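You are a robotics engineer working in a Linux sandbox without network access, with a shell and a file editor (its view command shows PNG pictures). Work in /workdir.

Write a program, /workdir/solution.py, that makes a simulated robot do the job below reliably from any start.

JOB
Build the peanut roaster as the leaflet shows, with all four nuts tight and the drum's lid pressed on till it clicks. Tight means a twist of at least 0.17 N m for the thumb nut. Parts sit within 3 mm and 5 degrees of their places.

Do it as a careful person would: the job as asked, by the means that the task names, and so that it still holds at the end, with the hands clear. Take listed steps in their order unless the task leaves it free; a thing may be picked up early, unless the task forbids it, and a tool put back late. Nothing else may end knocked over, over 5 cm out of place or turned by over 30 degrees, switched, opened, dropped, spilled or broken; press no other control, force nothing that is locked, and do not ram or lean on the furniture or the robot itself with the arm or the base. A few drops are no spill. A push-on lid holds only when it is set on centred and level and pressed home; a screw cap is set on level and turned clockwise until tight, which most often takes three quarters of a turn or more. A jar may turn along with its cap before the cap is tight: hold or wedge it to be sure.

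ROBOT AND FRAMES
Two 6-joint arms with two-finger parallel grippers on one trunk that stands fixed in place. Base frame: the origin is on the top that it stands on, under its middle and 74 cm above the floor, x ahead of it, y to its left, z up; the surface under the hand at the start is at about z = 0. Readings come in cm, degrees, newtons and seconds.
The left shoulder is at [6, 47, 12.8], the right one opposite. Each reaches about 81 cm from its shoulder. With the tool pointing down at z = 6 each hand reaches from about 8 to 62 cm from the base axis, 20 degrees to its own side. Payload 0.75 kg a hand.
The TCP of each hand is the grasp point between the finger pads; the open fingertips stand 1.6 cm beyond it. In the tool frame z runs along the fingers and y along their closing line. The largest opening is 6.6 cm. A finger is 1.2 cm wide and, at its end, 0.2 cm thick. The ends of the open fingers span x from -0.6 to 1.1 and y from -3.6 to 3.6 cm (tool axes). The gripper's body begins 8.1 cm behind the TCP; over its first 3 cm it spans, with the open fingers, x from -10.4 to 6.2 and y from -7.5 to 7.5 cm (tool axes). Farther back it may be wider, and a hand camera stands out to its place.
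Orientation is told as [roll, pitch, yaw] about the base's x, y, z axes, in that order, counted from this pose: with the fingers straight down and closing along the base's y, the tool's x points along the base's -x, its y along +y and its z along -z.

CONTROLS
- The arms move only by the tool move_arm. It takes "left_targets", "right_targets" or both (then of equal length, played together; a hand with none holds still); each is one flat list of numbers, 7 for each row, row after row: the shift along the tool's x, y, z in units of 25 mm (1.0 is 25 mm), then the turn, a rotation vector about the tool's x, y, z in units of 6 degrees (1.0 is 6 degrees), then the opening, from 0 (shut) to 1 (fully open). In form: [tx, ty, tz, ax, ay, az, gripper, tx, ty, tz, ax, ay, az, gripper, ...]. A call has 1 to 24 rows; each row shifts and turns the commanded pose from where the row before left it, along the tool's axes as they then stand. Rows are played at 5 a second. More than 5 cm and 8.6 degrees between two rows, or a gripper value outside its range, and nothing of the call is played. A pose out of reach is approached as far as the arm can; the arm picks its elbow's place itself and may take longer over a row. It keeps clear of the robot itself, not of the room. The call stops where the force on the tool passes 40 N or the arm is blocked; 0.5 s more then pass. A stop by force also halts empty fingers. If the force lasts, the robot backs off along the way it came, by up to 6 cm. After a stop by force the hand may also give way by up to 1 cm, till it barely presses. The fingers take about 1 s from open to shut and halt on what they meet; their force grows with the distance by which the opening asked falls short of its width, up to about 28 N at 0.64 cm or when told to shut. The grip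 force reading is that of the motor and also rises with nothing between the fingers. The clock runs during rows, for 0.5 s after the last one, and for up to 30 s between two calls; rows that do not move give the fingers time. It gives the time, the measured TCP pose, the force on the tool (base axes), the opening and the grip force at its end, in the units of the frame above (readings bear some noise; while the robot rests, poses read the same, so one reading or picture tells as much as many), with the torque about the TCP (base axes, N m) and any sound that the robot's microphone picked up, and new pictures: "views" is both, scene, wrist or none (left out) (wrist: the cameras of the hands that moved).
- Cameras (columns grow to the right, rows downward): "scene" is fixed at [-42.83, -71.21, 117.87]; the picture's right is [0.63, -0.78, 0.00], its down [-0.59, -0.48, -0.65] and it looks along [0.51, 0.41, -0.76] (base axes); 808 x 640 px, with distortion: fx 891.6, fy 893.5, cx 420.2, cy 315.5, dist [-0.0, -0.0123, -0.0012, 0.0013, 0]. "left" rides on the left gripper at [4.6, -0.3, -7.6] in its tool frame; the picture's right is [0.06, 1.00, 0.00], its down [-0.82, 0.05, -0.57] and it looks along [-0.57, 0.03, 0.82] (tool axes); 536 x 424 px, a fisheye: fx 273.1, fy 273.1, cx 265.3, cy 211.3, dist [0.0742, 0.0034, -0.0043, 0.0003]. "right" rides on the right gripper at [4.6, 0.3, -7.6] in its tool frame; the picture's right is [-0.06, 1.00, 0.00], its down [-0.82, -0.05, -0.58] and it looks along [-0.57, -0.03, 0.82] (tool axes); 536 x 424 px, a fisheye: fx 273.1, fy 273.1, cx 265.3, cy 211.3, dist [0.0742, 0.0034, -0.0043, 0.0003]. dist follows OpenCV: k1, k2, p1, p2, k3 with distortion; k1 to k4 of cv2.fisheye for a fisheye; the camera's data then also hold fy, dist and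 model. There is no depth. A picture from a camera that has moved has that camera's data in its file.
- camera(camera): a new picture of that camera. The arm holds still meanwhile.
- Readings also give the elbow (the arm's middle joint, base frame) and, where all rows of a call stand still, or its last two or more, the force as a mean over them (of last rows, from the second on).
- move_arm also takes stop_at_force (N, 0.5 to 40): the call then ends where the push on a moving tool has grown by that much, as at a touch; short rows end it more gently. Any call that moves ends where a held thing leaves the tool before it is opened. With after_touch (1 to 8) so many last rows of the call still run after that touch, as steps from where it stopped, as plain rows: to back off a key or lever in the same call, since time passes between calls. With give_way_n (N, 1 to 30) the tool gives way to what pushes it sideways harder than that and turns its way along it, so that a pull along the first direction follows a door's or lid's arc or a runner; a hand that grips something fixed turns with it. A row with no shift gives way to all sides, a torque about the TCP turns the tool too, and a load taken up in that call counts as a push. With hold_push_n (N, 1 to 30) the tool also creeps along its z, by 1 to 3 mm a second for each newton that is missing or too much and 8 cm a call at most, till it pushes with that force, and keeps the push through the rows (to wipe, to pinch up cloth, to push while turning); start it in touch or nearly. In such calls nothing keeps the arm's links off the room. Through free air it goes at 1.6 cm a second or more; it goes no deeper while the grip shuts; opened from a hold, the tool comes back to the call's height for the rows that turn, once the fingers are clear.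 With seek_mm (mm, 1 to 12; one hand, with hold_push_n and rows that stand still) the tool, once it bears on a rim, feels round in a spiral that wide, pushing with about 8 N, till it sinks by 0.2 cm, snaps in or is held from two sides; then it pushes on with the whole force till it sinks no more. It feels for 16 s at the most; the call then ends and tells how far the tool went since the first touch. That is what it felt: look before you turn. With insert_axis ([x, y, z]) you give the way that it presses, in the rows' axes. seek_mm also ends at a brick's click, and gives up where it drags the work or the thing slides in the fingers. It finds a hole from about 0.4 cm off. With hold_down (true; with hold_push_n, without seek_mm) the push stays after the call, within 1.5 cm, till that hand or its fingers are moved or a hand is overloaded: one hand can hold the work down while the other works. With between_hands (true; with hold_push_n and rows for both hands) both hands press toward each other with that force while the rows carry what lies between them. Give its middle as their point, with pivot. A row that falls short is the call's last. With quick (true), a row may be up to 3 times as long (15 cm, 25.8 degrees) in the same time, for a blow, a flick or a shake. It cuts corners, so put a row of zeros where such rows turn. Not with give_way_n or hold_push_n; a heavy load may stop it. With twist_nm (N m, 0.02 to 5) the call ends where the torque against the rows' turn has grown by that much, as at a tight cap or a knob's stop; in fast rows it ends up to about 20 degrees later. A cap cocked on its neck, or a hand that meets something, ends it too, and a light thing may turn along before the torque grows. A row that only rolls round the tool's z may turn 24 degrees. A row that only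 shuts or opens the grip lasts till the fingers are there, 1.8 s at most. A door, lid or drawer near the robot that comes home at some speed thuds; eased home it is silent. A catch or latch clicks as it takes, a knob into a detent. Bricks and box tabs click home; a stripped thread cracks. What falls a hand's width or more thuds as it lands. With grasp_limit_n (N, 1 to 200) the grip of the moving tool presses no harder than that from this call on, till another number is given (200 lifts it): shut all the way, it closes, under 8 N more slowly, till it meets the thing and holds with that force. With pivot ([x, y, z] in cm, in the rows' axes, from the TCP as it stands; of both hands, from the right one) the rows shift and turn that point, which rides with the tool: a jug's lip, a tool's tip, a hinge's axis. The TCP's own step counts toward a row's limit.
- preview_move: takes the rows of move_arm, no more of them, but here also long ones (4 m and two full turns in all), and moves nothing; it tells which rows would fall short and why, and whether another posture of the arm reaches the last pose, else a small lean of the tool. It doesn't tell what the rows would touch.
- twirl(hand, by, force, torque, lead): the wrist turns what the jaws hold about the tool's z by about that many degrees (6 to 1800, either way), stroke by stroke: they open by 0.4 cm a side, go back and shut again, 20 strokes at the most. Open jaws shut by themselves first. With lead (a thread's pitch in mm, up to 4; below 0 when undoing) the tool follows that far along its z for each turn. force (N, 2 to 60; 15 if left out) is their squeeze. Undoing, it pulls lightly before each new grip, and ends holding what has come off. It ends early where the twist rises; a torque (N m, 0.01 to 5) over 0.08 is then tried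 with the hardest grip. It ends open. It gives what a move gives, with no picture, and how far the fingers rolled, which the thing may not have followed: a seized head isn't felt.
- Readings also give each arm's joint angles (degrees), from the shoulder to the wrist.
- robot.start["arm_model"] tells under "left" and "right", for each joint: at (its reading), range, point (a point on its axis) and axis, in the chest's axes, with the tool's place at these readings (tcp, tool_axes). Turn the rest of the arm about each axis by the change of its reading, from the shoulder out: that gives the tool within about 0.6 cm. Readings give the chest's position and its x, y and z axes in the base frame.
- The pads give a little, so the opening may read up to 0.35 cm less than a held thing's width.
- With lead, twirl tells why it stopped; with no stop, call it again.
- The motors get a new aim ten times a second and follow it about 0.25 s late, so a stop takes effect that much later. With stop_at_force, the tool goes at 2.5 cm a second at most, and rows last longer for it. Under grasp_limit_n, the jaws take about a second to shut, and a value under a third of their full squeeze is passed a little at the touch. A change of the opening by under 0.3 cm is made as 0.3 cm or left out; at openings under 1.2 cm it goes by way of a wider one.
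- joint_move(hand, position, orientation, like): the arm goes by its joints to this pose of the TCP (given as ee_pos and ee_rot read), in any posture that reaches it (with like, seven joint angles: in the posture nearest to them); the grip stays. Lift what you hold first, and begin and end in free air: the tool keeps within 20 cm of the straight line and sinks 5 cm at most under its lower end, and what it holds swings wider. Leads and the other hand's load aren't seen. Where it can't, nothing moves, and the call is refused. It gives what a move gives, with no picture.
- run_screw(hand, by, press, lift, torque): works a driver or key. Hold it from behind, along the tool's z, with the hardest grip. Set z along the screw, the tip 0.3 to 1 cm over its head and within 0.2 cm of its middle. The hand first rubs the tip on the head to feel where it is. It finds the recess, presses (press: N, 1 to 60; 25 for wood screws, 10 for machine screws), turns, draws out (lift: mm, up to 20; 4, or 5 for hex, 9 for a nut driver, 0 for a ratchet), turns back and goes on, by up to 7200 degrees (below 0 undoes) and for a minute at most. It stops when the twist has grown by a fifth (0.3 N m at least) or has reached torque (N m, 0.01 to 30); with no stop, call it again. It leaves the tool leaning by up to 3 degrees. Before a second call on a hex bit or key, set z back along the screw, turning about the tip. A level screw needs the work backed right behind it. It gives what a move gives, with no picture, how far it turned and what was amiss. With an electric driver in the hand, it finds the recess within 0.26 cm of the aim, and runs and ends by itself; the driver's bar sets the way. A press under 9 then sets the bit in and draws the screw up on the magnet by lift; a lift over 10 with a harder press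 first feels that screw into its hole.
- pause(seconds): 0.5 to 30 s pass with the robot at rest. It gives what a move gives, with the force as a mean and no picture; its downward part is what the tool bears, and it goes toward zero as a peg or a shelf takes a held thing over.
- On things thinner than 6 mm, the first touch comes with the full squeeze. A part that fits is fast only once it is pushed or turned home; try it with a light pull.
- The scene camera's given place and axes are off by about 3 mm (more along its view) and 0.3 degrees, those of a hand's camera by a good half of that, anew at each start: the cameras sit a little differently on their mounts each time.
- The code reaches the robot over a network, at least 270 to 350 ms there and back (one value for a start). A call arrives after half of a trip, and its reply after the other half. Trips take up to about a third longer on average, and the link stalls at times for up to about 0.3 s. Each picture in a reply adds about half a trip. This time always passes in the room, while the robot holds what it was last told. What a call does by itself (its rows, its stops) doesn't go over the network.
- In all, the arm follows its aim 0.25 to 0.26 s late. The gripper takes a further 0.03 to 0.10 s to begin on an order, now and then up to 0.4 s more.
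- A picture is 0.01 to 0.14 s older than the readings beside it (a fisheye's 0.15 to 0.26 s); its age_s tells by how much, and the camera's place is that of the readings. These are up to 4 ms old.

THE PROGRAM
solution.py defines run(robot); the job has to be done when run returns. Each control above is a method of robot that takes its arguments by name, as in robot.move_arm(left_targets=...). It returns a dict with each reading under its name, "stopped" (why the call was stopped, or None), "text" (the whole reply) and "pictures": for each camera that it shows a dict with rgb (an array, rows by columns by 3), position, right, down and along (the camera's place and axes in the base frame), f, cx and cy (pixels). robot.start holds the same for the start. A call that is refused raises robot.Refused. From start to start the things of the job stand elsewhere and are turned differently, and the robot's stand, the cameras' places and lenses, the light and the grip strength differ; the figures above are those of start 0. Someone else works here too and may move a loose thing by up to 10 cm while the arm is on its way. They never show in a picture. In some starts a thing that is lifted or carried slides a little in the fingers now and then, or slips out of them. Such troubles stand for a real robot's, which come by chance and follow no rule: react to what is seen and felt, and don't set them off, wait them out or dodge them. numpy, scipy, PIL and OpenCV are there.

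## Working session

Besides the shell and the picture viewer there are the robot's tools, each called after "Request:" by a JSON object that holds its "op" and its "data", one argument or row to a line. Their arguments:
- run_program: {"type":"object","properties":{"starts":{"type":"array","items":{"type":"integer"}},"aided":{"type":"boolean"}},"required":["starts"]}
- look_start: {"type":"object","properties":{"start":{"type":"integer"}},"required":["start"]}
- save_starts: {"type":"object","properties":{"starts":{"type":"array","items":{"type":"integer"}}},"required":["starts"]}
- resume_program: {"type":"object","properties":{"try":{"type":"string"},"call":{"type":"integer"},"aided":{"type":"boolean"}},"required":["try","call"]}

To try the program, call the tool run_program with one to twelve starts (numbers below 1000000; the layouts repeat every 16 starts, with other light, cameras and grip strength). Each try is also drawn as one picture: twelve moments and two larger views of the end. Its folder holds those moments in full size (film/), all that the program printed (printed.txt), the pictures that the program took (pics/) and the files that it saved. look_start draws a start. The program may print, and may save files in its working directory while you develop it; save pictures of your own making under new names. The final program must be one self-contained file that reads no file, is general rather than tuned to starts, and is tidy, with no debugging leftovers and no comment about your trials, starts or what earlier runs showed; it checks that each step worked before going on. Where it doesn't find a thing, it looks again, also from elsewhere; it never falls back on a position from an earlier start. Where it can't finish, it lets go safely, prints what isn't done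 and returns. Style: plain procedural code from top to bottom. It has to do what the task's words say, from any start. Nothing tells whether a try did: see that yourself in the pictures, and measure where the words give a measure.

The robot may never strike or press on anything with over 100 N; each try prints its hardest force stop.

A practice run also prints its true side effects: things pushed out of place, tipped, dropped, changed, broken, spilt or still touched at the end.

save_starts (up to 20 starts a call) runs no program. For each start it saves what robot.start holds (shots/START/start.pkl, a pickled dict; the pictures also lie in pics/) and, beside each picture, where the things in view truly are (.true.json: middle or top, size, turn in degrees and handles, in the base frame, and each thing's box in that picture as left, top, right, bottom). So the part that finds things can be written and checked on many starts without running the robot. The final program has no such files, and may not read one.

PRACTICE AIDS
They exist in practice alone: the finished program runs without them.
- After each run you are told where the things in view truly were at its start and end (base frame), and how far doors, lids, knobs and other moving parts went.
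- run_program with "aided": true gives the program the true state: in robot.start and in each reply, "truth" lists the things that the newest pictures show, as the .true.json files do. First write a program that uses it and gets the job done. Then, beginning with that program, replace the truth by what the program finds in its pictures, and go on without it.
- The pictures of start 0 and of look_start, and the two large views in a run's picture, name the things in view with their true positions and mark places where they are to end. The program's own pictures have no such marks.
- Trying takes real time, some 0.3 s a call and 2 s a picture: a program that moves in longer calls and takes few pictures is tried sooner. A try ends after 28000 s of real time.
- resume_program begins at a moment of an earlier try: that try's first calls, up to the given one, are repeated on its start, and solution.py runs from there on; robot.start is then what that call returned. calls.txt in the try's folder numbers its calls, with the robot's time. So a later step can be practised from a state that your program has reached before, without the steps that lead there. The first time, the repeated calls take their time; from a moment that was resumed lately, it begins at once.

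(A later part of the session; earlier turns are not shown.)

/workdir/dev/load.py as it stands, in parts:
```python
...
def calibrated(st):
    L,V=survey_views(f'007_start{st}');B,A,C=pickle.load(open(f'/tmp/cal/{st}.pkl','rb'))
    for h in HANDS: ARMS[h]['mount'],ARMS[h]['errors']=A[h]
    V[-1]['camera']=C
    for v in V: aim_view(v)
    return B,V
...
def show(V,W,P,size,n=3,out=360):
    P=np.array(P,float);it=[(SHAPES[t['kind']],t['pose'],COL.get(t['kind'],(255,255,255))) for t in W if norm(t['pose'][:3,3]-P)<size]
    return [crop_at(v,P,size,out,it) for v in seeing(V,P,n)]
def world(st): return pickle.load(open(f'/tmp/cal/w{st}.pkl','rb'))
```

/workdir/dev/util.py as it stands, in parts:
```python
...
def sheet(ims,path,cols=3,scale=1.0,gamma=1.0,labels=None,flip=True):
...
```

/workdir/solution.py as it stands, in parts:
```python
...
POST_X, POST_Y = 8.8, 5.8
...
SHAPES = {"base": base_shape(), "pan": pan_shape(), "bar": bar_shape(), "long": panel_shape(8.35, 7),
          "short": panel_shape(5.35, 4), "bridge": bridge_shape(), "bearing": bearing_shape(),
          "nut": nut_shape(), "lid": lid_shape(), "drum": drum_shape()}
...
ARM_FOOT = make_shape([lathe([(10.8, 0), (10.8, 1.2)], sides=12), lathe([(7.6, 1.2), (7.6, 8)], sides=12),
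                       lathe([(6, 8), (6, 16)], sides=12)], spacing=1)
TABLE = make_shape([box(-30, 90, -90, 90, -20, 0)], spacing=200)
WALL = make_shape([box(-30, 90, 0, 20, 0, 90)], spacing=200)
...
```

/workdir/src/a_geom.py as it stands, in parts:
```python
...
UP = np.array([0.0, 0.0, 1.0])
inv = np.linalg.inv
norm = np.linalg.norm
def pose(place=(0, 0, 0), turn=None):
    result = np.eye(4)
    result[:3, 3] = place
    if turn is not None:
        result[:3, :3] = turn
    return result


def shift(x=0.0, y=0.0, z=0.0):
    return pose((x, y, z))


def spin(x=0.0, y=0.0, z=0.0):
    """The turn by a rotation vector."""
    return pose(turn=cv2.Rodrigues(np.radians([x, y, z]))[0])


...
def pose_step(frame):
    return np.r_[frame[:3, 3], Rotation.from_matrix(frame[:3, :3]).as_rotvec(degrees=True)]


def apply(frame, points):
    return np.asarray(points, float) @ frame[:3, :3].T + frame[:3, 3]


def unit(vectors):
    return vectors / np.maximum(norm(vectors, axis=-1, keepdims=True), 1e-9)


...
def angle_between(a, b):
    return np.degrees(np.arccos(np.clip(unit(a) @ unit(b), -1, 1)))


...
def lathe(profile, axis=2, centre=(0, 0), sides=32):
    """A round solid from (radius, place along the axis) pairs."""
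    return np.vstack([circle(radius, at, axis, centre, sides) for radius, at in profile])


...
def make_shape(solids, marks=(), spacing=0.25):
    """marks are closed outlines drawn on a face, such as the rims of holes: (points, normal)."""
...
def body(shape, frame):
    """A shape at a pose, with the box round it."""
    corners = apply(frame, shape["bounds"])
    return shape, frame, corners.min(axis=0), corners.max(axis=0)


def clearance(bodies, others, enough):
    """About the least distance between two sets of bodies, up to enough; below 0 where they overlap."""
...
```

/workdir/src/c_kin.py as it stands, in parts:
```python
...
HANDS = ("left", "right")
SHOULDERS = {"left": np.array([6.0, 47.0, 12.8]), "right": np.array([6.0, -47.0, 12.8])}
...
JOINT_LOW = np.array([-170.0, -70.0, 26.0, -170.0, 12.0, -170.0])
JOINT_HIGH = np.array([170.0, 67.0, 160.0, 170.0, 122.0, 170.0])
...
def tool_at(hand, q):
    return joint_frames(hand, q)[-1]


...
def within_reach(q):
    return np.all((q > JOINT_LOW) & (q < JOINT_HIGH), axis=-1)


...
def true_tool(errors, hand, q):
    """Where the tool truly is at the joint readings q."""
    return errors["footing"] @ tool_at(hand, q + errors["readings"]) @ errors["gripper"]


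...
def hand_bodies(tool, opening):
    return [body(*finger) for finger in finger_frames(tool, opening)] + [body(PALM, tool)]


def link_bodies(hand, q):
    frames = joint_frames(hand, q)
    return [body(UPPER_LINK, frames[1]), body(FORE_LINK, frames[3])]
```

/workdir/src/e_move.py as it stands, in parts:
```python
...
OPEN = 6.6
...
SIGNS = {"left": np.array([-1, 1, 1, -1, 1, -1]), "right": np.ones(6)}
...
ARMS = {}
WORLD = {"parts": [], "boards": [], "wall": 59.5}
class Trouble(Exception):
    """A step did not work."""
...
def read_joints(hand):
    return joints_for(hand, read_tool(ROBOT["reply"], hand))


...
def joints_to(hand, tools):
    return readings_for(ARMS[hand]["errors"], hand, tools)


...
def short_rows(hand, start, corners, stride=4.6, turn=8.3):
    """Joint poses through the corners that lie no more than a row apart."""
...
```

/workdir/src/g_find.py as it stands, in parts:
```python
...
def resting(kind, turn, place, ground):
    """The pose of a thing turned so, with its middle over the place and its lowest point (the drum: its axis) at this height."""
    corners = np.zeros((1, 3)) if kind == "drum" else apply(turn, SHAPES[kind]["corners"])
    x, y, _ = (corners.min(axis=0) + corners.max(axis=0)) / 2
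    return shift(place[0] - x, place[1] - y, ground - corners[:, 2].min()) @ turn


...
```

```bash
cd /workdir && cat > src/h_plan.py <<'EOF'


# ---------------------------------------------------------------- room and routes

PARK = np.array([10.0, -15, 105, 0, 90, 0])


def other_hand(hand):
    return HANDS[1 - HANDS.index(hand)]


def body_of(thing):
    return body(SHAPES[thing["kind"]], thing["pose"])


def arm_bodies(hand, q):
    """The arm at these joint readings, with what it holds."""
    arm = ARMS[hand]
    tool = true_tool(arm["errors"], hand, q)
    bodies = hand_bodies(tool, max(arm["opening"], arm["held"]["width"] if arm["held"] else 0)) + link_bodies(hand, q)
    return bodies + ([body(SHAPES[arm["held"]["part"]["kind"]], tool @ arm["held"]["grip"])] if arm["held"] else [])


def surroundings(*leave_out):
    """Everything but the arms, what they hold and the things to leave out."""
    leave_out += tuple(arm["held"]["part"] for arm in ARMS.values() if arm["held"])
    fixed = [(TABLE, np.eye(4)), (BACK_WALL, np.eye(4)), (POLE, np.eye(4)), (WALL, shift(y=WORLD["edge"] + 2.5))]
    fixed += [(ARM_FOOT, shift(*SHOULDERS[hand][:2])) for hand in HANDS]
    return [body(*item) for item in fixed] + [body_of(thing) for thing in WORLD["things"] if not any(thing is out for out in leave_out)]


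def obstacles_for(hand):
    return surroundings() + arm_bodies(other_hand(hand), read_joints(other_hand(hand)))


def strain(q, tools):
    """How awkward these joint readings and tool poses are; endless where the arm cannot take them."""
    lean = np.arccos(np.clip(-tools[..., 2, 2], -1, 1))
    near_limits = np.exp((JOINT_LOW - q) / 7) + np.exp((q - JOINT_HIGH) / 7)
    cost = lean ** 2 + near_limits @ [1, 1, 2, 1, 2, 1] + (q[..., 3] / 120) ** 2 + (q[..., 5] / 300) ** 2
    return np.where(within_reach(q), cost, np.inf)


def lifted(hand, q, height):
    """Joint readings that have the tool so much higher, drawn in toward the shoulder as far as that takes."""
    tool = true_tool(ARMS[hand]["errors"], hand, q)
    inward = unit((SHOULDERS[hand] - tool[:3, 3]) * [1, 1, 0])
    for pull in np.arange(0, 1.5 * height, 1.0):
        higher = joints_to(hand, shift(*(height * UP + pull * inward)) @ tool)
        if within_reach(higher) and np.abs(higher - q).max() < 70:
            return higher
    return q


def is_clear(hand, corners, obstacles, margin, end_margins):
    """Whether the way through the corners keeps its distance, which may be less near its ends."""
    steps = [corners[0]] + short_rows(hand, corners[0], corners[1:], stride=max(1.5, margin), turn=8)
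    places = np.array([tool_at(hand, q)[:3, 3] for q in steps])
    gone = np.r_[0, np.cumsum(norm(np.diff(places, axis=0), axis=1))]
    needs = np.minimum(margin, np.minimum(0.6 * end_margins[0] + 0.15 * gone, 0.6 * end_margins[1] + 0.15 * (gone[-1] - gone)))
    order = np.argsort(np.arange(len(steps)) % 4, kind="stable")
    return all(clearance(arm_bodies(hand, steps[i]), obstacles, needs[i]) >= needs[i] for i in order)


def route(hand, goal):
    """Corners of a free way for the arm to the joint readings goal."""
    start, obstacles = read_joints(hand), obstacles_for(hand)
    end_margins = [clearance(arm_bodies(hand, q), obstacles, 3) for q in (start, goal)]
    end_margins = [margin if margin > 0 else margin / 0.5 - 0.1 for margin in end_margins]
    chance = np.random.default_rng(0)
    for margin in (3.0, 1.5, 0.8):
        ways = [[]] + [[lifted(hand, start, a), lifted(hand, goal, b)] for a, b in ((4, 4), (8, 8), (4, 12), (12, 4), (14, 14), (22, 22))]
        for _ in range(12 if margin > 1 else 60):
            ends = [lifted(hand, q, chance.uniform(3, 14)) for q in (start, goal)]
            middle = (start + goal + PARK * SIGNS[hand] * 2) / 4 + chance.normal(size=6) * [15, 12, 12, 20, 20, 20]
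            ways.append([ends[0], np.clip(middle, JOINT_LOW + 3, JOINT_HIGH - 3), ends[1]])
        for way in ways:
            if is_clear(hand, [start] + way + [goal], obstacles, margin, end_margins):
                return way + [goal]
    raise Trouble("no free way for the %s arm" % hand)


# ---------------------------------------------------------------- grasps

LIFT = 5.0


def pinches(points, closing, width, depths, cost=0.0, tilts=range(-180, 180, 15), final=True, middle=0.35):
    """Grasps that close along one direction at these points of a part, with the tips so deep beyond them."""
    closing, found = np.array(closing, float), []
    down = -UP if closing[2] == 0 else np.array([0.0, 1.0, 0.0])
    for point in points:
        for way in (closing, -closing):
            upright = pose(point, np.c_[np.cross(way, down), way, down])
            found += [{"frame": upright @ spin(y=tilt) @ shift(-middle, 0, depth - 1.5), "width": width, "final": final,
                       "cost": cost + 0.03 * point[0] ** 2 + 1.5 * (depths[0] - depth) + 0.5 * np.radians(tilt if final else 0) ** 2}
                      for tilt in tilts for depth in depths]
    return found


def all_grasps():
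    x_axis, y_axis, z_axis = np.eye(3)
    around = [spin(z=yaw)[:3, 0] for yaw in range(0, 180, 15)]
    leaning, along = range(-60, 61, 10), (0, -1.8, 1.8, -3.4, 3.4)
    grasps = {
        "bar": pinches([(x, 0, 1.2) for x in along], y_axis, 0.8, (0.7,))
        + pinches([(x, 0, 1.0) for x in along], z_axis, 2.0, (0.2,), final=False),
        "pan": pinches([(x, y, 1.3) for x in (0, -3.2, 3.2) for y in (-4.25, 4.25)], y_axis, 0.3, (0.65,), tilts=leaning)
        + pinches([(x, 0, 1.3) for x in (-7.1, 7.1)], x_axis, 0.3, (0.65,), tilts=leaning),
        "bridge": pinches([(0, 0, 2.9)], y_axis, 1.36, (1.0,)) + pinches([(0, 0, 4.4)], x_axis, 4.14, (0.9, 0.4), 0.2),
        "bearing": pinches([(0, 0, 0.65)], y_axis, 2.2, (0.4,), tilts=range(-120, 121, 15))
        + pinches([(0, 0, 1.4)], x_axis, 2.2, (0.6,), 1.0, final=False),
        "nut": [grasp for way in around for grasp in pinches([(0, 0, 1.0)], way, 2.4, (0.55,), tilts=[0], middle=0.1)
                + pinches([(0, 0, 0.95)], way, 2.4, (0.4,), 0.2, [tilt for tilt in range(-180, 180, 15) if tilt], False)],
        "lid": [grasp for way in around for grasp in pinches([(0, 0, 1.95)], way, 1.4, (0.6,), tilts=leaning)
                + pinches([(0, 0, 0.6)], way, 4.62, (0.3,), 1.0, range(-180, 180, 30), False)],
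        "drum": [grasp for way in around for grasp in pinches([(0, 0, 5.15)], way, 4.06, (0.7,), abs(way[1]), leaning)]}
    for kind, places in (("long", along), ("short", (0, -1.5, 1.5, -3, 3))):
        grasps[kind] = (pinches([(x, 0, 4.0) for x in places], y_axis, 0.3, (1.1,))
                        + pinches([(x, 0, 2.55) for x in places], z_axis, 5.1, (0.03,), final=False))
    return grasps


GRASPS = all_grasps()


def grasp_costs(hand, frame, grasps):
    """What it costs the hand to hold a part at this pose by each of the grasps, and to lift it."""
    tools = frame @ np.array([grasp["frame"] for grasp in grasps])
    low, high = joints_to(hand, tools), joints_to(hand, shift(z=LIFT) @ tools)
    cost = (strain(low, tools) + strain(high, tools)) / 2
    return np.where((np.abs(high - low).max(axis=1) < 30) & (tools[:, 2, 2] < -0.15), cost, np.inf)


def grasp_room(hand, kind, frame, grasp, obstacles, spare_widths):
    """The cost of the hand's nearness to other things in this grasp, and the best opening of its fingers."""
    tool, best = frame @ grasp["frame"], (np.inf, None)
    links = link_bodies(hand, joints_to(hand, tool))
    for spare in spare_widths:
        opening = min(grasp["width"] + spare, OPEN)
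        least = clearance(hand_bodies(tool, opening), obstacles, 0.3)
        if least > 0.06 and clearance(hand_bodies(tool, opening), [body(SHAPES[kind], frame)], 0.1) > 0.05:
            above = min(clearance(hand_bodies(shift(z=rise) @ tool, opening) + links, obstacles, 1.0) for rise in (0.8, 2.5, LIFT))
            if above > 0.1:
                best = min(best, (0.03 / least + 0.4 / above + 0.8 / spare - 0.9, opening))
            if above > 0.8:
                break
    return best


def cheapest(costs, extra_cost, most=400):
    """The least sum of a known cost and an extra one that is dear to work out, and its place in costs."""
    best, where = np.inf, None
    for flat in np.argsort(costs, axis=None)[:most]:
        at = np.unravel_index(flat, costs.shape)
        if costs[at] >= best:
            break
        total = costs[at] + extra_cost(*at)
        if total < best:
            best, where = total, at
    return best, where


def remembered(function):
    known = {}
    return lambda *key: known[key] if key in known else known.setdefault(key, function(*key))


def picks_of(hand, part, frame):
    """The grasps by which the hand holds the part or might take it at this pose, their costs and a check of their room."""
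    held, kind = ARMS[hand]["held"], part["kind"]
    if frame is None:
        grasps = [dict(held, frame=inv(held["grip"]))] if held else []
        return grasps, np.zeros(len(grasps)), lambda number: (0.0, None)
    grasps, obstacles = GRASPS[kind], surroundings(part)
    costs = grasp_costs(hand, frame, grasps) + [grasp["cost"] for grasp in grasps]
    return grasps, costs, remembered(lambda number: grasp_room(hand, kind, frame, grasps[number], obstacles, (2.2, 1.4, 0.8)))


def places_of(hand, part, grasps, targets, final):
    """The costs of setting the part down at each target by each grasp, and a check of their room."""
    obstacles = surroundings(part)
    costs = np.array([grasp_costs(hand, target, grasps) for target in targets])
    if final:
        costs = 2 * costs + np.where([grasp["final"] for grasp in grasps], 0, np.inf)
    return costs, remembered(lambda t, g: grasp_room(hand, part["kind"], targets[t], grasps[g], obstacles, (1.4, 0.8)))


def plan_direct(part, frame, targets, final):
    """The best way for one hand to take the part from the frame (None: it is held) to one of the targets."""
    best = {"cost": np.inf}
    for hand in HANDS:
        grasps, pick_costs, pick_room = picks_of(hand, part, frame)
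        if np.isfinite(pick_costs).any():
            costs, place_room = places_of(hand, part, grasps, targets, final)
            cost, at = cheapest(costs + pick_costs, lambda t, g: pick_room(g)[0] + (place_room(t, g)[0] if pick_room(g)[0] < np.inf else 0))
            if cost < best["cost"]:
                best = {"cost": cost, "hand": hand, "grasp": grasps[at[1]], "opening": pick_room(at[1])[1],
                        "target": targets[at[0]], "release": place_room(*at)[1], "final": final}
    return best


def free_spots(part, count):
    """Places on the bare table, within reach of both arms, where there is room for the part and the fingers."""
    obstacles, radius = surroundings(part)[1:], SHAPES[part["kind"]]["radius"]
    probe = make_shape([lathe([(radius, 0.2), (radius, 3)], sides=12)], spacing=1)
    worth = {}
    for place in FLOOR[20:100:3, 96:178:3].reshape(-1, 3):
        reach = max(norm((place - SHOULDERS[hand])[:2]) for hand in HANDS)
        room = clearance([body(probe, pose(place))], obstacles, 4.5)
        if room > 1:
            worth[tuple(place)] = room - 0.4 * max(reach - 52, 0) - 0.3 * max(15 - place[0], 0) - 0.02 * reach
    found = []
    for place in sorted(worth, key=worth.get, reverse=True):
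        if len(found) < count and all(norm(np.subtract(place, other)) > 4 for other in found):
            found.append(place)
    return found


def plan_stopover(part, frame, targets):
    """The best way to set the part down where it can be taken to its targets, or else where it lies more as it should."""
    kind, best = part["kind"], {"cost": np.inf}
    rests = {"nut": [np.eye(4), spin(x=90)], "bearing": [np.eye(4), spin(x=90), spin(y=90)]}.get(kind, [np.eye(4)])
    for number, rest in enumerate(rests):
        for place in free_spots(part, 3):
            stops = [resting(kind, spin(z=yaw) @ rest, place, 0) for yaw in range(0, 360, 30)]
            while stops:
                plan = plan_direct(part, frame, stops, False)
                if plan["cost"] >= best["cost"]:
                    break
                plan["cost"] += min(plan_direct(part, plan["target"], targets, True)["cost"], 50)
                best = min(best, plan, key=lambda plan: plan["cost"])
                stops = [] if kind in ("nut", "lid") else [stop for stop in stops if stop is not plan["target"]][:11 if plan["cost"] > 50 else 0]
        if best["cost"] < np.inf:
            break
    return best


def best_few(costs, extra_cost, count):
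    """The places in costs of the few cheapest entries whose extra cost is not endless."""
    found = []
    for flat in np.argsort(costs, axis=None)[:300]:
        at = np.unravel_index(flat, costs.shape)
        if len(found) < count and costs[at] < np.inf and extra_cost(*at)[0] < np.inf:
            found.append((costs[at] + extra_cost(*at)[0], at))
    return found


def plan_meeting(kind, giver, given, taken):
    """The best pose in the air for a part that the giver holds by one grasp and the other hand is to take by another."""
    taker, obstacles = other_hand(giver), surroundings()
    hands = hand_bodies(given["frame"], given["width"] + 1.5)
    room = min(clearance(hand_bodies(taken["frame"] @ shift(z=-back), min(taken["width"] + spare, OPEN)), hands, 1.5)
               for back, spare in ((0, 0), (0, 2), (2.5, 2), (5, OPEN)))
    if room < 0.5 or clearance(hand_bodies(taken["frame"], min(taken["width"] + 1, OPEN)), [body(SHAPES[kind], np.eye(4))], 0.1) < 0.05:
        return np.inf, None
    frames = MEETINGS @ shift(*-SHAPES[kind]["middle"])
    tools = {giver: frames @ given["frame"], taker: frames @ taken["frame"]}
    joints = {hand: joints_to(hand, tools[hand]) for hand in HANDS}
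    costs = sum(strain(joints[hand], tools[hand]) + strain(joints_to(hand, tools[hand] @ shift(z=-6)), tools[hand]) for hand in HANDS) / 4

    def crowding(number):
        arms = [hand_bodies(tools[hand][number], 2) + link_bodies(hand, joints[hand][number]) for hand in HANDS]
        free = min(clearance(arms[0] + arms[1], obstacles, 2), clearance(arms[0][2:], arms[1][3:], 2), clearance(arms[0][3:], arms[1], 2))
        return 0 if free >= 2 else np.inf

    cost, at = cheapest(costs, crowding, 20)
    return cost + 2 / room, frames[at] if at else None


MEETINGS = np.array([pose(place, turn) for place in ((22, 0, 24), (30, 0, 26)) for turn in Rotation.random(1500, random_state=0).as_matrix()])


def plan_handover(part, frame, targets):
    """The best way to pass the part through the air to the hand that sets it down, or failing that just to the other hand."""
    kind, best = part["kind"], {"cost": np.inf}
    for giver in HANDS:
        grasps, pick_costs, pick_room = picks_of(giver, part, frame)
        if not np.isfinite(pick_costs).any():
            continue
        taker, choices = other_hand(giver), GRASPS[kind]
        picks = best_few(pick_costs, pick_room, 40)
        costs, place_room = places_of(taker, part, choices, targets, True)
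        takes = best_few(costs + [grasp["cost"] for grasp in choices], place_room, 60)
        takes = takes or [(30 + grasp["cost"] + 5 * (not grasp["final"]), (0, number)) for number, grasp in enumerate(choices)]
        if picks:
            meeting = remembered(lambda p, t: plan_meeting(kind, giver, grasps[picks[p][1][0]], choices[takes[t][1][1]]))
            cost, at = cheapest(np.add.outer([pick[0] for pick in picks], [take[0] for take in takes]), lambda p, t: meeting(p, t)[0], 1500)
            if cost < best["cost"]:
                number = picks[at[0]][1][0]
                best = {"cost": cost, "hand": giver, "grasp": grasps[number], "opening": pick_room(number)[1],
                        "meeting": meeting(*at)[1], "taken": choices[takes[at[1]][1][1]]}
    return best


def holder_of(part):
    return next((hand for hand in HANDS if ARMS[hand]["held"] and ARMS[hand]["held"]["part"] is part), None)


def plan_for(part, targets):
    """The next leg of the part's way to one of the targets."""
    frame = None if holder_of(part) else part["pose"]
    plan = plan_direct(part, frame, targets, True)
    if plan["cost"] > 12:
        detour = (plan_handover if part["kind"] in ("bar", "long", "short") else plan_stopover)(part, frame, targets)
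        plan = min(plan, dict(detour, cost=detour["cost"] + 6), key=lambda plan: plan["cost"])
    return plan


def seats_in_order():
    """For each step of the leaflet, the kind of part and its pose on the base."""
    ends, posts = (POST_X, -POST_X), [(x, y) for x in (POST_X, -POST_X) for y in (POST_Y, -POST_Y)]
    return ([("pan", shift(z=1))] + [("bar", shift(x, 0, 1.98) @ spin(z=90)) for x in (4.8, 1.6, -1.6, -4.8)]
            + [("long", shift(0, y, 1)) for y in (POST_Y, -POST_Y)] + [("short", shift(x, 0, 1) @ spin(z=90)) for x in ends[::-1]]
            + [("bridge", shift(x, 0, 6.2) @ spin(z=90)) for x in ends[::-1]] + [("nut", shift(x, y, 6.95)) for x, y in posts]
            + [("bearing", shift(x, 0, 9.97) @ spin(z=90)) for x in ends] + [("drum", shift(z=11.15)), ("lid", shift(z=16.3))])


def targets_for(kind, seat):
    """The poses in which a part of this kind sits in the seat."""
    step = {"drum": 360, "nut": 15, "lid": 15}.get(kind, 180)
    return [seat @ spin(z=yaw) for yaw in range(0, 360, step)]
EOF
cat > dev/plan.py <<'EOF'
exec(open('/workdir/dev/load.py').read())
for f in('f_survey','g_find','h_plan'): exec(open(f'/workdir/src/{f}.py').read())
def desc(p,frame):
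    if p['cost']==np.inf: return 'NONE'
    h=p['hand'];t=frame@p['grasp']['frame'];s='%s c%.1f w%.1f o%.1f lean%.0f'%(h[0],p['cost'],p['grasp']['width'],p['opening'] or 0,angle_between(t[:3,2],-UP))
    if 'meeting' in p: return s+' HANDOVER'
    t=p['target']@p['grasp']['frame'];return s+'>%.0f'%angle_between(t[:3,2],-UP)+('' if p['final'] else ' STOP%s'%p['target'][:2,3])
for st in map(int,sys.argv[1:]):
    B,V=calibrated(st);W=world(st);WORLD['things']=W;WORLD['edge']=57.5 if st in(0,3,11) else 62.5;out=[]
    for kind,seat in seats_in_order():
        T=targets_for(kind,B@seat);t0=time.time()
        part=min([w for w in W if w['kind']==kind and 'seat' not in w],key=lambda w:norm(w['pose'][:3,3]-T[0][:3,3]));s=kind+': '
        for leg in range(4):
            p=plan_for(part,T);s+=desc(p,part['pose'])+'; '
            for h in HANDS: ARMS[h]['held']=None
            if p['cost']==np.inf or p.get('final'): break
            if 'meeting' in p: part['pose']=p['meeting'];ARMS[other_hand(p['hand'])]['held']=dict(p['taken'],part=part,grip=inv(p['taken']['frame']))
            else: part['pose']=p['target']
        part['pose']=T[0];part['seat']=seat
        if time.time()-t0>3: s+='%.0fs'%(time.time()-t0)
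        out.append(s)
    print(st,'\n  '.join(out) if os.environ.get('V') else ' | '.join(o for o in out if 'NONE' in o or o[-1]=='s' or o.count(';')>2),flush=True)
EOF
export OMP_NUM_THREADS=1 OPENBLAS_NUM_THREADS=1; V=1 python3 dev/plan.py 0
```

```text
0 pan: l c0.3 w0.3 o2.5 lean5>0; 
  bar: r c1.6 w0.8 o1.6 lean2>0; 
  bar: r c0.4 w0.8 o3.0 lean0>0; 
  bar: NONE; 
  bar: r c0.9 w0.8 o3.0 lean3>0; 
  long: r c0.5 w0.3 o2.5 lean1>0; 
  long: r c0.3 w0.3 o2.5 lean1>0; 
  short: r c1.2 w0.3 o2.5 lean15>15; 
  short: r c0.2 w0.3 o2.5 lean1>0; 
  bridge: r c1.3 w4.1 o6.3 lean15>15; 
  bridge: r c0.3 w1.4 o3.6 lean0>0; 
  nut: r c0.3 w2.4 o4.6 lean2>0; 
  nut: l c6.4 w2.4 o4.6 lean3>0 STOP[16.  -0.5]; r c0.2 w2.4 o4.6 lean0>0; 
  nut: l c0.3 w2.4 o4.6 lean4>0; 
  nut: l c0.9 w2.4 o4.6 lean3>0; 
  bearing: l c7.1 w2.2 o4.4 lean14>15 STOP[16. -5.]; r c0.2 w2.2 o4.4 lean0>0; 
  bearing: l c0.3 w2.2 o4.4 lean0>0; 
  drum: l c1.1 w4.1 o6.3 lean20>20; 
  lid: r c1.0 w1.4 o3.6 lean20>20; 
```

```bash
cd /workdir && python3 - <<'EOF'
s=open('src/h_plan.py').read()
s=s.replace("y_axis, 0.8, (0.7,))","y_axis, 0.8, (0.7, 0.35, -0.05))")
s=s.replace('''        + pinches([(0, 0, 1.4)], x_axis, 2.2, (0.6,), 1.0, final=False),''','''        + pinches([(0, 0, 1.6)], x_axis, 2.2, (0.8, 0.3), 1.0, final=False)
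        + pinches([(-1.1, 0, 1.8), (1.1, 0, 1.8)], y_axis, 2.2, (0.5,), 1.0, final=False),''')
open('src/h_plan.py','w').write(s)
EOF
export OMP_NUM_THREADS=1 OPENBLAS_NUM_THREADS=1; python3 dev/plan.py 0 1 2 3 4 5 > /tmp/o1 2>&1 & python3 dev/plan.py 6 7 8 9 10 11 > /tmp/o2 2>&1; wait; cat /tmp/o1 /tmp/o2
```

```text
0 
1 bar: r c9.2 w2.0 o4.2 lean25 HANDOVER; l c0.3 w0.8 o0.0 lean35>0; 7s | short: NONE;  | nut: l c6.4 w2.4 o4.6 lean4>0 STOP[16.  -0.5]; r c0.2 w2.4 o4.6 lean0>0; 3s
2 short: NONE;  | nut: l c6.8 w2.4 o4.6 lean10>15 STOP[16.  4.]; r c0.2 w2.4 o4.6 lean0>0; 3s
3 bar: NONE;  | nut: l c57.2 w2.4 o4.6 lean26>15 STOP[10.73  1.49]; l c56.6 w2.4 o4.6 lean15>15 STOP[15.51 -1.23]; r c56.4 w2.4 o4.6 lean0>0 STOP[16.   -1.25]; r c56.4 w2.4 o4.6 lean0>0 STOP[16.   -1.25]; 7s
4 
5 short: NONE; 
6 short: NONE; 
7 short: NONE; 
8 bar: NONE;  | short: NONE; 
9 nut: l c6.5 w2.4 o4.6 lean5>0 STOP[16.  -0.5]; r c0.2 w2.4 o4.6 lean0>0; 3s | nut: NONE;  | drum: NONE; 
10 short: NONE;  | nut: NONE; 
11 nut: NONE;  | drum: NONE; 
```

```bash
cd /workdir && cat > /tmp/a.py <<'EOF'
exec(open('/workdir/dev/plan.py').read().split('for st in map')[0])
def setup(st,upto):
    global B,W
    B,V=calibrated(st);W=world(st);WORLD['things']=W;WORLD['edge']=57.5 if st in(0,3,11) else 62.5
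    for kind,seat in seats_in_order()[:upto]:
        part=min([w for w in W if w['kind']==kind and 'seat' not in w],key=lambda w:norm(w['pose'][:3,3]-(B@seat)[:3,3]));part['pose']=B@seat;part['seat']=seat
    return seats_in_order()[upto]
def pickinfo(part):
    for h in HANDS:
        g,c,room=picks_of(h,part,part['pose']);o=np.argsort(c)[:min(np.isfinite(c).sum(),150)]
        print('  ',h,'reach',np.isfinite(c).sum(),'room',sum(room(i)[0]<np.inf for i in o),'of',len(o))
for st,n in ((9,17),(11,17)):
    kind,seat=setup(st,n);part=[w for w in W if w['kind']==kind][0];print(st,pose_step(part['pose']),part['pose'][:3,2]);pickinfo(part)
for st in (3,8):
    setup(st,1)
    for w in W:
        if w['kind']=='bar' and abs(w['pose'][2,2])<.5: print(st,apply(w['pose'],[0,0,1]),w['pose'][2,:3]);pickinfo(w)
for st in (3,9,10,11):
    setup(st,11)
    for w in W:
        if w['kind']=='nut' and abs(w['pose'][2,2])<.9: print(st,apply(w['pose'],[0,0,1]),w['pose'][:3,2]);pickinfo(w)
    for k,seat in seats_in_order()[11:15]:
        for h in HANDS:
            G=[g for g in GRASPS['nut'] if g['final']];c,room=places_of(h,w,G,[B@seat],True);print(h[0],np.isfinite(c).sum(),sum(room(0,i)[0]<np.inf for i in range(len(G)) if c[0,i]<np.inf),end='; ')
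    print()
EOF
python3 /tmp/a.py
```

```text
9 [ 57.46  40.44   4.42  34.98  57.27 106.11] [0.74 0.38 0.55]
   left reach 23 room 16 of 23
   right reach 0 room 0 of 0
11 [58.35 36.02  4.34 43.64 41.49 80.08] [ 0.82 -0.04  0.57]
   left reach 4 room 2 of 4
   right reach 0 room 0 of 0
3 [ 26.3  -19.63   0.52] [ 0.01 -0.99  0.14]
   left reach 0 room 0 of 0
   right reach 104 room 0 of 104
8 [ 19.27 -18.01   0.34] [ 0.   -1.   -0.06]
   left reach 32 room 0 of 32
   right reach 73 room 0 of 73
3 [26.18 10.66  1.16] [ 0.05 -0.75  0.66]
   left reach 160 room 8 of 150
   right reach 128 room 0 of 128
l 0 0; r 23 3; l 0 0; r 23 4; l 22 3; r 0 0; l 22 4; r 7 2; 
9 [19.42 46.    1.18] [-0.53 -0.44  0.72]
   left reach 105 room 2 of 105
   right reach 0 room 0 of 0
l 0 0; r 23 4; l 0 0; r 23 4; l 23 3; r 0 0; l 22 3; r 0 0; 
10 [20.3  40.84  1.27] [-0.77  0.35  0.54]
   left reach 99 room 8 of 99
   right reach 0 room 0 of 0
l 0 0; r 22 3; l 0 0; r 22 4; l 23 3; r 0 0; l 23 4; r 0 0; 
11 [19.38 37.19  1.12] [-0.85  0.53  0.01]
   left reach 135 room 6 of 135
   right reach 0 room 0 of 0
l 0 0; r 22 3; l 0 0; r 22 4; l 23 3; r 0 0; l 23 4; r 0 0; 
```

```bash
cd /workdir && python3 - <<'EOF'
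s=open('src/h_plan.py').read()
s=s.replace("def cheapest(costs, extra_cost, most=400):","def cheapest(costs, extra_cost, most=None):")
s=s.replace("4.06, (0.7,), abs(way[1]), leaning)","4.06, (0.7, 0.3), abs(way[1]), range(-90, 91, 10))")
open('src/h_plan.py','w').write(s)
EOF
cat > /tmp/b.py <<'EOF'
exec(open('/tmp/a.py').read().split('for st,n in')[0])
ims=[]
for st,P in((3,(26.3,-19.6,.5)),(8,(19.3,-18,.4))):
    B,V=calibrated(st);ims+=show(V,world(st),P,15,3,300)
sheet(ims,'viz/o.png',cols=3,flip=False)
kind,seat=setup(1,7);part=[w for w in W if w['kind']==kind and 'seat' not in w][0];G=GRASPS['short']
def g(x,tilt,flip): return pinches([(x,0,4.0)],[0,1,0],.3,(1.1,),tilts=[tilt])[flip]
for (x1,t1),(x2,t2) in (((3,0),(-3,45)),((3,0),(-3,-45)),((3,-30),(-3,30)),((3,30),(-3,-30)),((3,45),(-1.5,-30)),((3,45),(0,-45))):
    for f1 in(0,1):
        for f2 in(0,1):
            a=g(x1,t1*(1-2*f1),f1);b=g(x2,t2*(1-2*f2),f2)
            print((x1,t1,f1,x2,t2,f2),'%.1f'%clearance(hand_bodies(a['frame'],1.8),hand_bodies(b['frame'],2.3),3),'%.1f'%plan_meeting('short','right',a,b)[0],end=' | ')
    print()
EOF
python3 /tmp/b.py
```

```text
(3, 0, 0, -3, 45, 0) -1.2 inf | (3, 0, 0, -3, 45, 1) -1.2 inf | (3, 0, 1, -3, 45, 0) -1.1 inf | (3, 0, 1, -3, 45, 1) -1.1 inf | 
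(3, 0, 0, -3, -45, 0) 0.9 2.5 | (3, 0, 0, -3, -45, 1) 1.0 2.4 | (3, 0, 1, -3, -45, 0) -0.7 inf | (3, 0, 1, -3, -45, 1) -1.2 inf | 
(3, -30, 0, -3, 30, 0) -0.7 inf | (3, -30, 0, -3, 30, 1) -0.8 inf | (3, -30, 1, -3, 30, 0) -1.0 inf | (3, -30, 1, -3, 30, 1) -0.7 inf | 
(3, 30, 0, -3, -30, 0) 1.0 2.4 | (3, 30, 0, -3, -30, 1) 3.0 1.9 | (3, 30, 1, -3, -30, 0) -2.1 inf | (3, 30, 1, -3, -30, 1) 1.0 2.4 | 
(3, 45, 0, -1.5, -30, 0) 1.9 1.9 | (3, 45, 0, -1.5, -30, 1) 1.8 2.0 | (3, 45, 1, -1.5, -30, 0) -1.4 inf | (3, 45, 1, -1.5, -30, 1) 2.1 1.9 | 
(3, 45, 0, 0, -45, 0) 0.6 4.3 | (3, 45, 0, 0, -45, 1) 0.6 4.5 | (3, 45, 1, 0, -45, 0) -0.1 inf | (3, 45, 1, 0, -45, 1) 0.6 4.3 | 
```

View /workdir/viz/o.png

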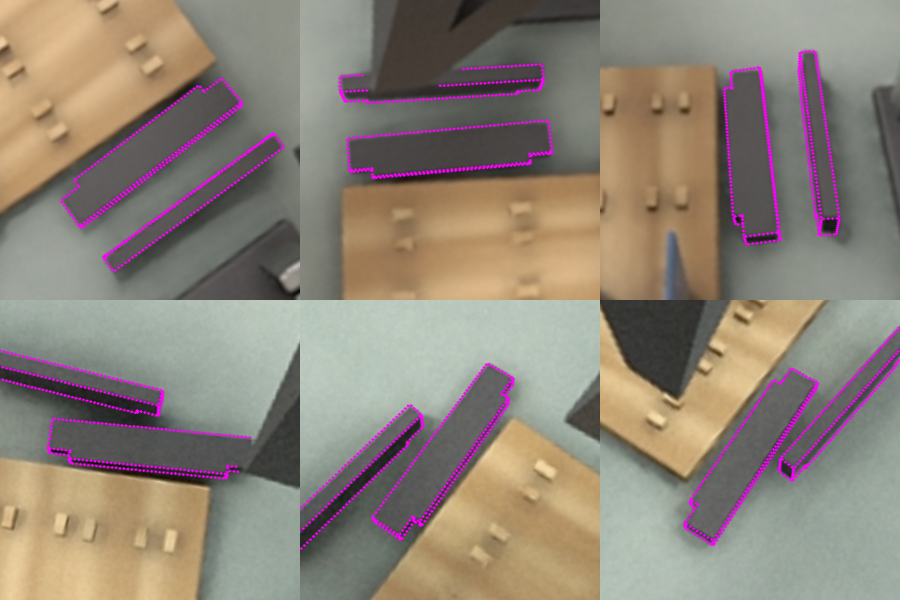

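```bash
cd /workdir && python3 - <<'EOF'
s=open('src/h_plan.py').read()
a=s.index('def best_few');b=s.index('def plan_meeting');s=s[:a]+s[b:]
a=s.index('def plan_handover');b=s.index('def holder_of')
s=s[:a]+'''def plan_handover(part, frame, targets):
    """The best way to pass the part through the air to the hand that sets it down, or failing that just to the other hand."""
    kind, best = part["kind"], {"cost": np.inf}
    for giver in HANDS:
        grasps, pick_costs, pick_room = picks_of(giver, part, frame)
        if not np.isfinite(pick_costs).any():
            continue
        choices = GRASPS[kind]
        costs, place_room = places_of(other_hand(giver), part, choices, targets, True)
        take_costs = np.minimum(costs.min(axis=0), [30 if grasp["final"] else 40 for grasp in choices]) + [grasp["cost"] for grasp in choices]
        apart = True
        for back, least in ((-1, 3), (10, 14)):
            given, taken = ([apply(grasp["frame"], [0, 0, -back]) for grasp in each] for each in (grasps, choices))
            apart = apart & (norm(np.array(given)[:, None] - taken, axis=2) > least)
        meeting = remembered(lambda g, t: plan_meeting(kind, giver, grasps[g], choices[t]))

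        def extra_cost(g, t):
            cost = pick_room(g)[0]
            cost += place_room(costs[:, t].argmin(), t)[0] if cost < np.inf and costs[:, t].min() < 30 else 0
            return cost + meeting(g, t)[0] - 1.5 if cost < np.inf else cost

        cost, at = cheapest(np.where(apart, pick_costs[:, None] + take_costs, np.inf), extra_cost, best["cost"], 0.4)
        if at:
            best = {"cost": cost, "hand": giver, "grasp": grasps[at[0]], "opening": pick_room(at[0])[1],
                    "meeting": meeting(*at)[1], "taken": choices[at[1]]}
    return best


'''+s[b:]
a=s.index('def cheapest');b=s.index('def remembered')
s=s[:a]+'''def cheapest(costs, extra_cost, best=np.inf, slack=0.05):
    """About the least sum, if under best, of a known cost and an extra one that is dear to work out, and its place in costs."""
    where = None
    for flat in np.argsort(costs, axis=None):
        at = np.unravel_index(flat, costs.shape)
        if costs[at] >= best - slack:
            break
        total = costs[at] + extra_cost(*at)
        if total < best:
            best, where = total, at
    return best, where


'''+s[b:]
s=s.replace('''    cost, at = cheapest(costs, crowding, 20)
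    return cost + 2 / room, frames[at] if at else None''','''    cost, at = cheapest(costs, crowding, 4)
    return (cost + 2 / room, frames[at]) if at else (np.inf, None)''')
s=s.replace('''            if cost < best["cost"]:
                best = {"cost": cost, "hand": hand,''','''            if at:
                best = {"cost": cost, "hand": hand,''').replace("if pick_room(g)[0] < np.inf else 0))","if pick_room(g)[0] < np.inf else 0), best[\"cost\"])")
s=s.replace('''z_axis, 2.0, (0.2,), final=False),''','''z_axis, 2.0, (0.2, 0), final=False)
        + pinches([(x, 0, 1.21) for x in (-4.45, 4.45)], z_axis, 1.58, (0.2, 0), final=False),''')
s=s.replace('''def seats_in_order''','''def loose_parts(kind):
    return [thing for thing in WORLD["things"] if thing["kind"] == kind and "seat" not in thing]


def easiest(kind, targets):
    """The loose part of this kind that is best taken next, and the plan for it."""
    best, chosen = {"cost": np.inf}, None
    for planner in (lambda part: plan_direct(part, part["pose"], targets, True), lambda part: plan_for(part, targets)):
        for part in sorted(loose_parts(kind), key=lambda part: norm(part["pose"][:3, 3] - targets[0][:3, 3])):
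            plan = planner(part)
            if plan["cost"] < best["cost"]:
                best, chosen = plan, part
            if best["cost"] < 12:
                return chosen, best
    return chosen, best


def seats_in_order''')
s=s.replace('''    kind, best = part["kind"], {"cost": np.inf}
    rests =''','''    kind, best = part["kind"], {"cost": np.inf}
    if kind == "drum":
        rolled = [plan_direct(part, frame, [targets[0] @ spin(x=side * roll)], False) for roll in (15, 30, 45, 60) for side in (-1, 1)]
        return min((dict(plan, cost=plan["cost"] + number, seated=True) for number, plan in enumerate(rolled)), key=lambda plan: plan["cost"])
    rests =''')
open('src/h_plan.py','w').write(s)
s=open('dev/plan.py').read()
s=s.replace('''        part=min([w for w in W if w['kind']==kind and 'seat' not in w],key=lambda w:norm(w['pose'][:3,3]-T[0][:3,3]));s=kind+': \'''','''        part,p=easiest(kind,T);s=kind+': ';part=part or loose_parts(kind)[0]''').replace("p=plan_for(part,T);s+=","p=plan_for(part,T) if leg else p;s+=").replace("time.time()-t0>3","time.time()-t0>6")
s=s.replace("o.count(';')>2","o.count(';')>2 or 'HAND' in o or 'drum' in o")
open('dev/plan.py','w').write(s)
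EOF
export OMP_NUM_THREADS=1 OPENBLAS_NUM_THREADS=1; timeout 560 python3 dev/plan.py 0 1 2 3 4 5 > /tmp/o1 2>&1 & timeout 560 python3 dev/plan.py 6 7 8 9 10 11 > /tmp/o2 2>&1; wait; cat /tmp/o1 /tmp/o2
```

```text
0 drum: l c1.1 w4.1 o6.3 lean20>20; 
1 bar: r c7.8 w2.0 o4.2 lean25 HANDOVER; l c0.4 w0.8 o0.0 lean35>0;  | short: r c8.8 w0.3 o2.5 lean30 HANDOVER; l c1.0 w0.3 o0.0 lean34>30;  | drum: l c0.5 w4.1 o6.3 lean10>10; 
2 short: r c8.7 w0.3 o2.5 lean30 HANDOVER; l c1.0 w0.3 o0.0 lean27>30;  | drum: l c0.5 w4.1 o6.3 lean10>10; 
3 bar: NONE;  | nut: l c57.2 w2.4 o4.6 lean26>15 STOP[15.51  4.77]; l c56.3 w2.4 o4.6 lean0>0 STOP[16.    4.75]; r c10.9 w2.4 o4.6 lean60>30 STOP[16. -5.]; l c0.2 w2.4 o4.6 lean0>0; 7s | drum: l c1.2 w4.1 o6.3 lean20>20; 
4 drum: l c1.0 w4.1 o6.3 lean20>20; 
5 short: r c8.7 w0.3 o2.5 lean30 HANDOVER; l c1.0 w0.3 o0.0 lean27>30;  | drum: l c0.4 w4.1 o6.3 lean10>10; 
6 short: r c8.8 w0.3 o2.5 lean45 HANDOVER; l c0.4 w0.3 o0.0 lean37>15;  | drum: l c0.8 w4.1 o6.3 lean11>10; 
7 bar: r c7.8 w2.0 o4.2 lean3 HANDOVER; l c0.4 w0.8 o0.0 lean35>0;  | short: r c8.7 w0.3 o2.5 lean45 HANDOVER; l c0.5 w0.3 o0.0 lean37>15;  | drum: l c1.7 w4.1 o6.3 lean12>10; 
8 bar: r c8.1 w1.6 o3.8 lean3 HANDOVER; l c0.4 w0.8 o0.0 lean35>0;  | short: r c8.7 w0.3 o2.5 lean30 HANDOVER; l c1.0 w0.3 o0.0 lean27>30;  | drum: l c2.5 w4.1 o6.3 lean32>30; 
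9 nut: NONE;  | drum: l c8.8 w4.1 o6.3 lean36>80; 
10 short: r c8.8 w0.3 o2.5 lean45 HANDOVER; l c0.4 w0.3 o0.0 lean37>15;  | nut: NONE;  | drum: l c0.8 w4.1 o6.3 lean10>10; 
11 nut: NONE;  | drum: l c8.9 w4.1 o6.3 lean48>80; 
```

Request:
{"op": "run_program", "data": {
  "starts": [0,4],
  "aided": true
}}

```text
start 0: the program ran to its end; ended at 117 s after 51 calls; force stops 0; side effects: roaster pan is still touched; picture: runs/008_start0/film.png
truly, at the start (base frame, cm): roaster base middle [31.5, -2.0, 4.1], turned -90.0 degrees; ash pan middle [32.7, 45.4, 1.7], turned 82.0 degrees; grate bar middle [35.3, -18.5, 1.0], turned -14.0 degrees; grate bar middle [26.4, -44.2, 2.0], turned 29.0 degrees; grate bar middle [23.8, -18.3, 1.0], turned -152.0 degrees; grate bar middle [20.4, -35.0, 1.0], turned -90.0 degrees; long side panel middle [42.0, -22.4, 3.6], turned 0.0 degrees; short end panel middle [43.0, -30.0, 3.6], turned 0.0 degrees; red bridge middle [28.5, -55.0, 3.0], turned 62.0 degrees; brass bearing middle [30.6, 13.9, 2.4], turned -4.0 degrees; long side panel middle [42.0, -26.2, 3.6], turned 0.0 degrees; short end panel middle [43.0, -33.8, 3.6], turned 0.0 degrees; red bridge middle [43.2, -40.5, 4.0], turned 106.0 degrees; brass bearing middle [35.2, 17.0, 2.4], turned -90.0 degrees; roasting drum middle [46.5, 26.9, 7.6], turned -90.0 degrees; thumb nut middle [25.9, 16.9, 1.8], turned 33.0 degrees
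truly, at the end (base frame, cm): roaster base middle [31.5, -2.0, 4.1], turned -90.0 degrees; ash pan middle [31.8, -2.0, 3.0], turned -90.0 degrees; grate bar middle [35.3, -18.5, 1.0], turned -14.0 degrees; grate bar middle [26.4, -44.2, 2.0], turned 29.0 degrees; grate bar middle [23.8, -18.3, 1.0], turned -152.0 degrees; grate bar middle [20.4, -35.0, 1.0], turned -90.0 degrees; long side panel middle [42.0, -22.4, 3.6], turned 0.0 degrees; short end panel middle [43.0, -30.0, 3.6], turned 0.0 degrees; red bridge middle [28.5, -55.0, 3.0], turned 62.0 degrees; brass bearing middle [30.6, 13.9, 2.4], turned -4.0 degrees; long side panel middle [42.0, -26.2, 3.6], turned 0.0 degrees; short end panel middle [43.0, -33.8, 3.6], turned 0.0 degrees; red bridge middle [43.2, -40.5, 4.0], turned 106.0 degrees; brass bearing middle [35.2, 17.0, 2.4], turned -90.0 degrees; roasting drum middle [46.5, 26.9, 7.6], turned -90.0 degrees; thumb nut middle [25.9, 16.9, 1.8], turned 33.0 degrees
2 4080364 True
a92f91ab59 bas0.00 lea0.84 rac0.65 cra0.74 lon0.76 lon0.75 sho0.76 sho0.74 dru0.72 pan0.93 bri0.95 bri0.93 lid0.82 bea0.87 bea0.85 nut0.89 nut0.86 nut0.85 nut0.82 bar0.83 bar0.98 bar0.94 bar0.91
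Traceback (most recent call last):
  File "solution.py", line 1856, in run
    real_run(Logged(robot))
    ~~~~~~~~^^^^^^^^^^^^^^^
  File "solution.py", line 1825, in run
    if not insert(part, plan, seat) and not insert(part, plan, seat): return
           ~~~~~~^^^^^^^^^^^^^^^^^^
  File "solution.py", line 1781, in insert
    target = observe(hand, seat, watched)
  File "solution.py", line 1739, in observe
    register(views, [(SHAPES[part["kind"]], part["pose"])])
    ~~~~~~~~^^^^^^^^^^^^^^^^^^^^^^^^^^^^^^^^^^^^^^^^^^^^^^^
  File "solution.py", line 1677, in register
    fit = best_fit(views, whole, starts[norm(starts[0] - starts[1]) < 0.2:], [1, 1, 0.003, 0.01, 0.01, 3], blockers, spreads=(4, 3, 2, 1.5))
                                 ~~~~~~^^^^^^^^^^^^^^^^^^^^^^^^^^^^^^^^^^^^
TypeError: slice indices must be integers or None or have an __index__ method

real 187 cpu 51

start 4: the program ran to its end; ended at 117 s after 50 calls; force stops 0; side effects: roaster pan is still touched; picture: runs/008_start4/film.png
truly, at the start (base frame, cm): roaster base middle [32.2, 0.3, 4.1], turned -87.0 degrees; ash pan middle [35.2, 38.8, 2.0], turned -90.0 degrees; grate bar middle [26.5, -40.2, 2.0], turned 35.0 degrees; grate bar middle [19.0, -23.6, 1.6], turned -137.0 degrees; grate bar middle [47.9, -47.2, 1.0], turned 164.0 degrees; grate bar middle [18.2, -13.5, 1.0], turned 6.0 degrees; long side panel middle [42.0, -17.4, 3.6], turned 0.0 degrees; short end panel middle [43.0, -25.0, 3.6], turned 0.0 degrees; red bridge middle [39.7, -33.7, 4.0], turned -85.0 degrees; brass bearing middle [18.9, 37.4, 1.4], turned 88.0 degrees; long side panel middle [42.0, -21.2, 3.6], turned 0.0 degrees; short end panel middle [43.0, -28.8, 3.6], turned 0.0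 degrees; red bridge middle [48.5, -38.1, 4.0], turned -94.0 degrees; brass bearing middle [35.2, 22.0, 2.4], turned -90.0 degrees; roasting drum middle [46.5, 31.9, 7.6], turned -90.0 degrees; thumb nut middle [34.1, 50.5, 0.8], turned -9.0 degrees
truly, at the end (base frame, cm): roaster base middle [32.2, 0.3, 4.1], turned -87.0 degrees; ash pan middle [32.2, 0.3, 3.6], turned -87.0 degrees; grate bar middle [26.5, -40.2, 2.0], turned 35.0 degrees; grate bar middle [19.0, -23.6, 1.6], turned -137.0 degrees; grate bar middle [47.9, -47.2, 1.0], turned 164.0 degrees; grate bar middle [18.2, -13.5, 1.0], turned 6.0 degrees; long side panel middle [42.0, -17.4, 3.6], turned 0.0 degrees; short end panel middle [43.0, -25.0, 3.6], turned 0.0 degrees; red bridge middle [39.7, -33.7, 4.0], turned -85.0 degrees; brass bearing middle [18.9, 37.4, 1.4], turned 88.0 degrees; long side panel middle [42.0, -21.2, 3.6], turned 0.0 degrees; short end panel middle [43.0, -28.8, 3.6], turned 0.0 degrees; red bridge middle [48.5, -38.1, 4.0], turned -94.0 degrees; brass bearing middle [35.2, 22.0, 2.4], turned -90.0 degrees; roasting drum middle [46.5, 31.9, 7.6], turned -90.0 degrees; thumb nut middle [34.1, 50.5, 0.8], turned -9.0 degrees
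2 4080364 True
93927d0bf3 bas0.00 lea0.78 rac0.69 cra0.67 lon0.70 lon0.69 sho0.71 sho0.80 dru0.73 pan0.91 bri0.89 bri0.93 lid0.80 bea0.82 bea0.80 nut0.80 nut0.84 nut0.90 nut0.81 bar1.01 bar0.99 bar0.89 bar0.98
Traceback (most recent call last):
  File "solution.py", line 1856, in run
    real_run(Logged(robot))
    ~~~~~~~~^^^^^^^^^^^^^^^
  File "solution.py", line 1825, in run
    if not insert(part, plan, seat) and not insert(part, plan, seat): return
           ~~~~~~^^^^^^^^^^^^^^^^^^
  File "solution.py", line 1781, in insert
    target = observe(hand, seat, watched)
  File "solution.py", line 1739, in observe
    register(views, [(SHAPES[part["kind"]], part["pose"])])
    ~~~~~~~~^^^^^^^^^^^^^^^^^^^^^^^^^^^^^^^^^^^^^^^^^^^^^^^
  File "solution.py", line 1677, in register
    fit = best_fit(views, whole, starts[norm(starts[0] - starts[1]) < 0.2:], [1, 1, 0.003, 0.01, 0.01, 3], blockers, spreads=(4, 3, 2, 1.5))
                                 ~~~~~~^^^^^^^^^^^^^^^^^^^^^^^^^^^^^^^^^^^^
TypeError: slice indices must be integers or None or have an __index__ method

real 178 cpu 45
```

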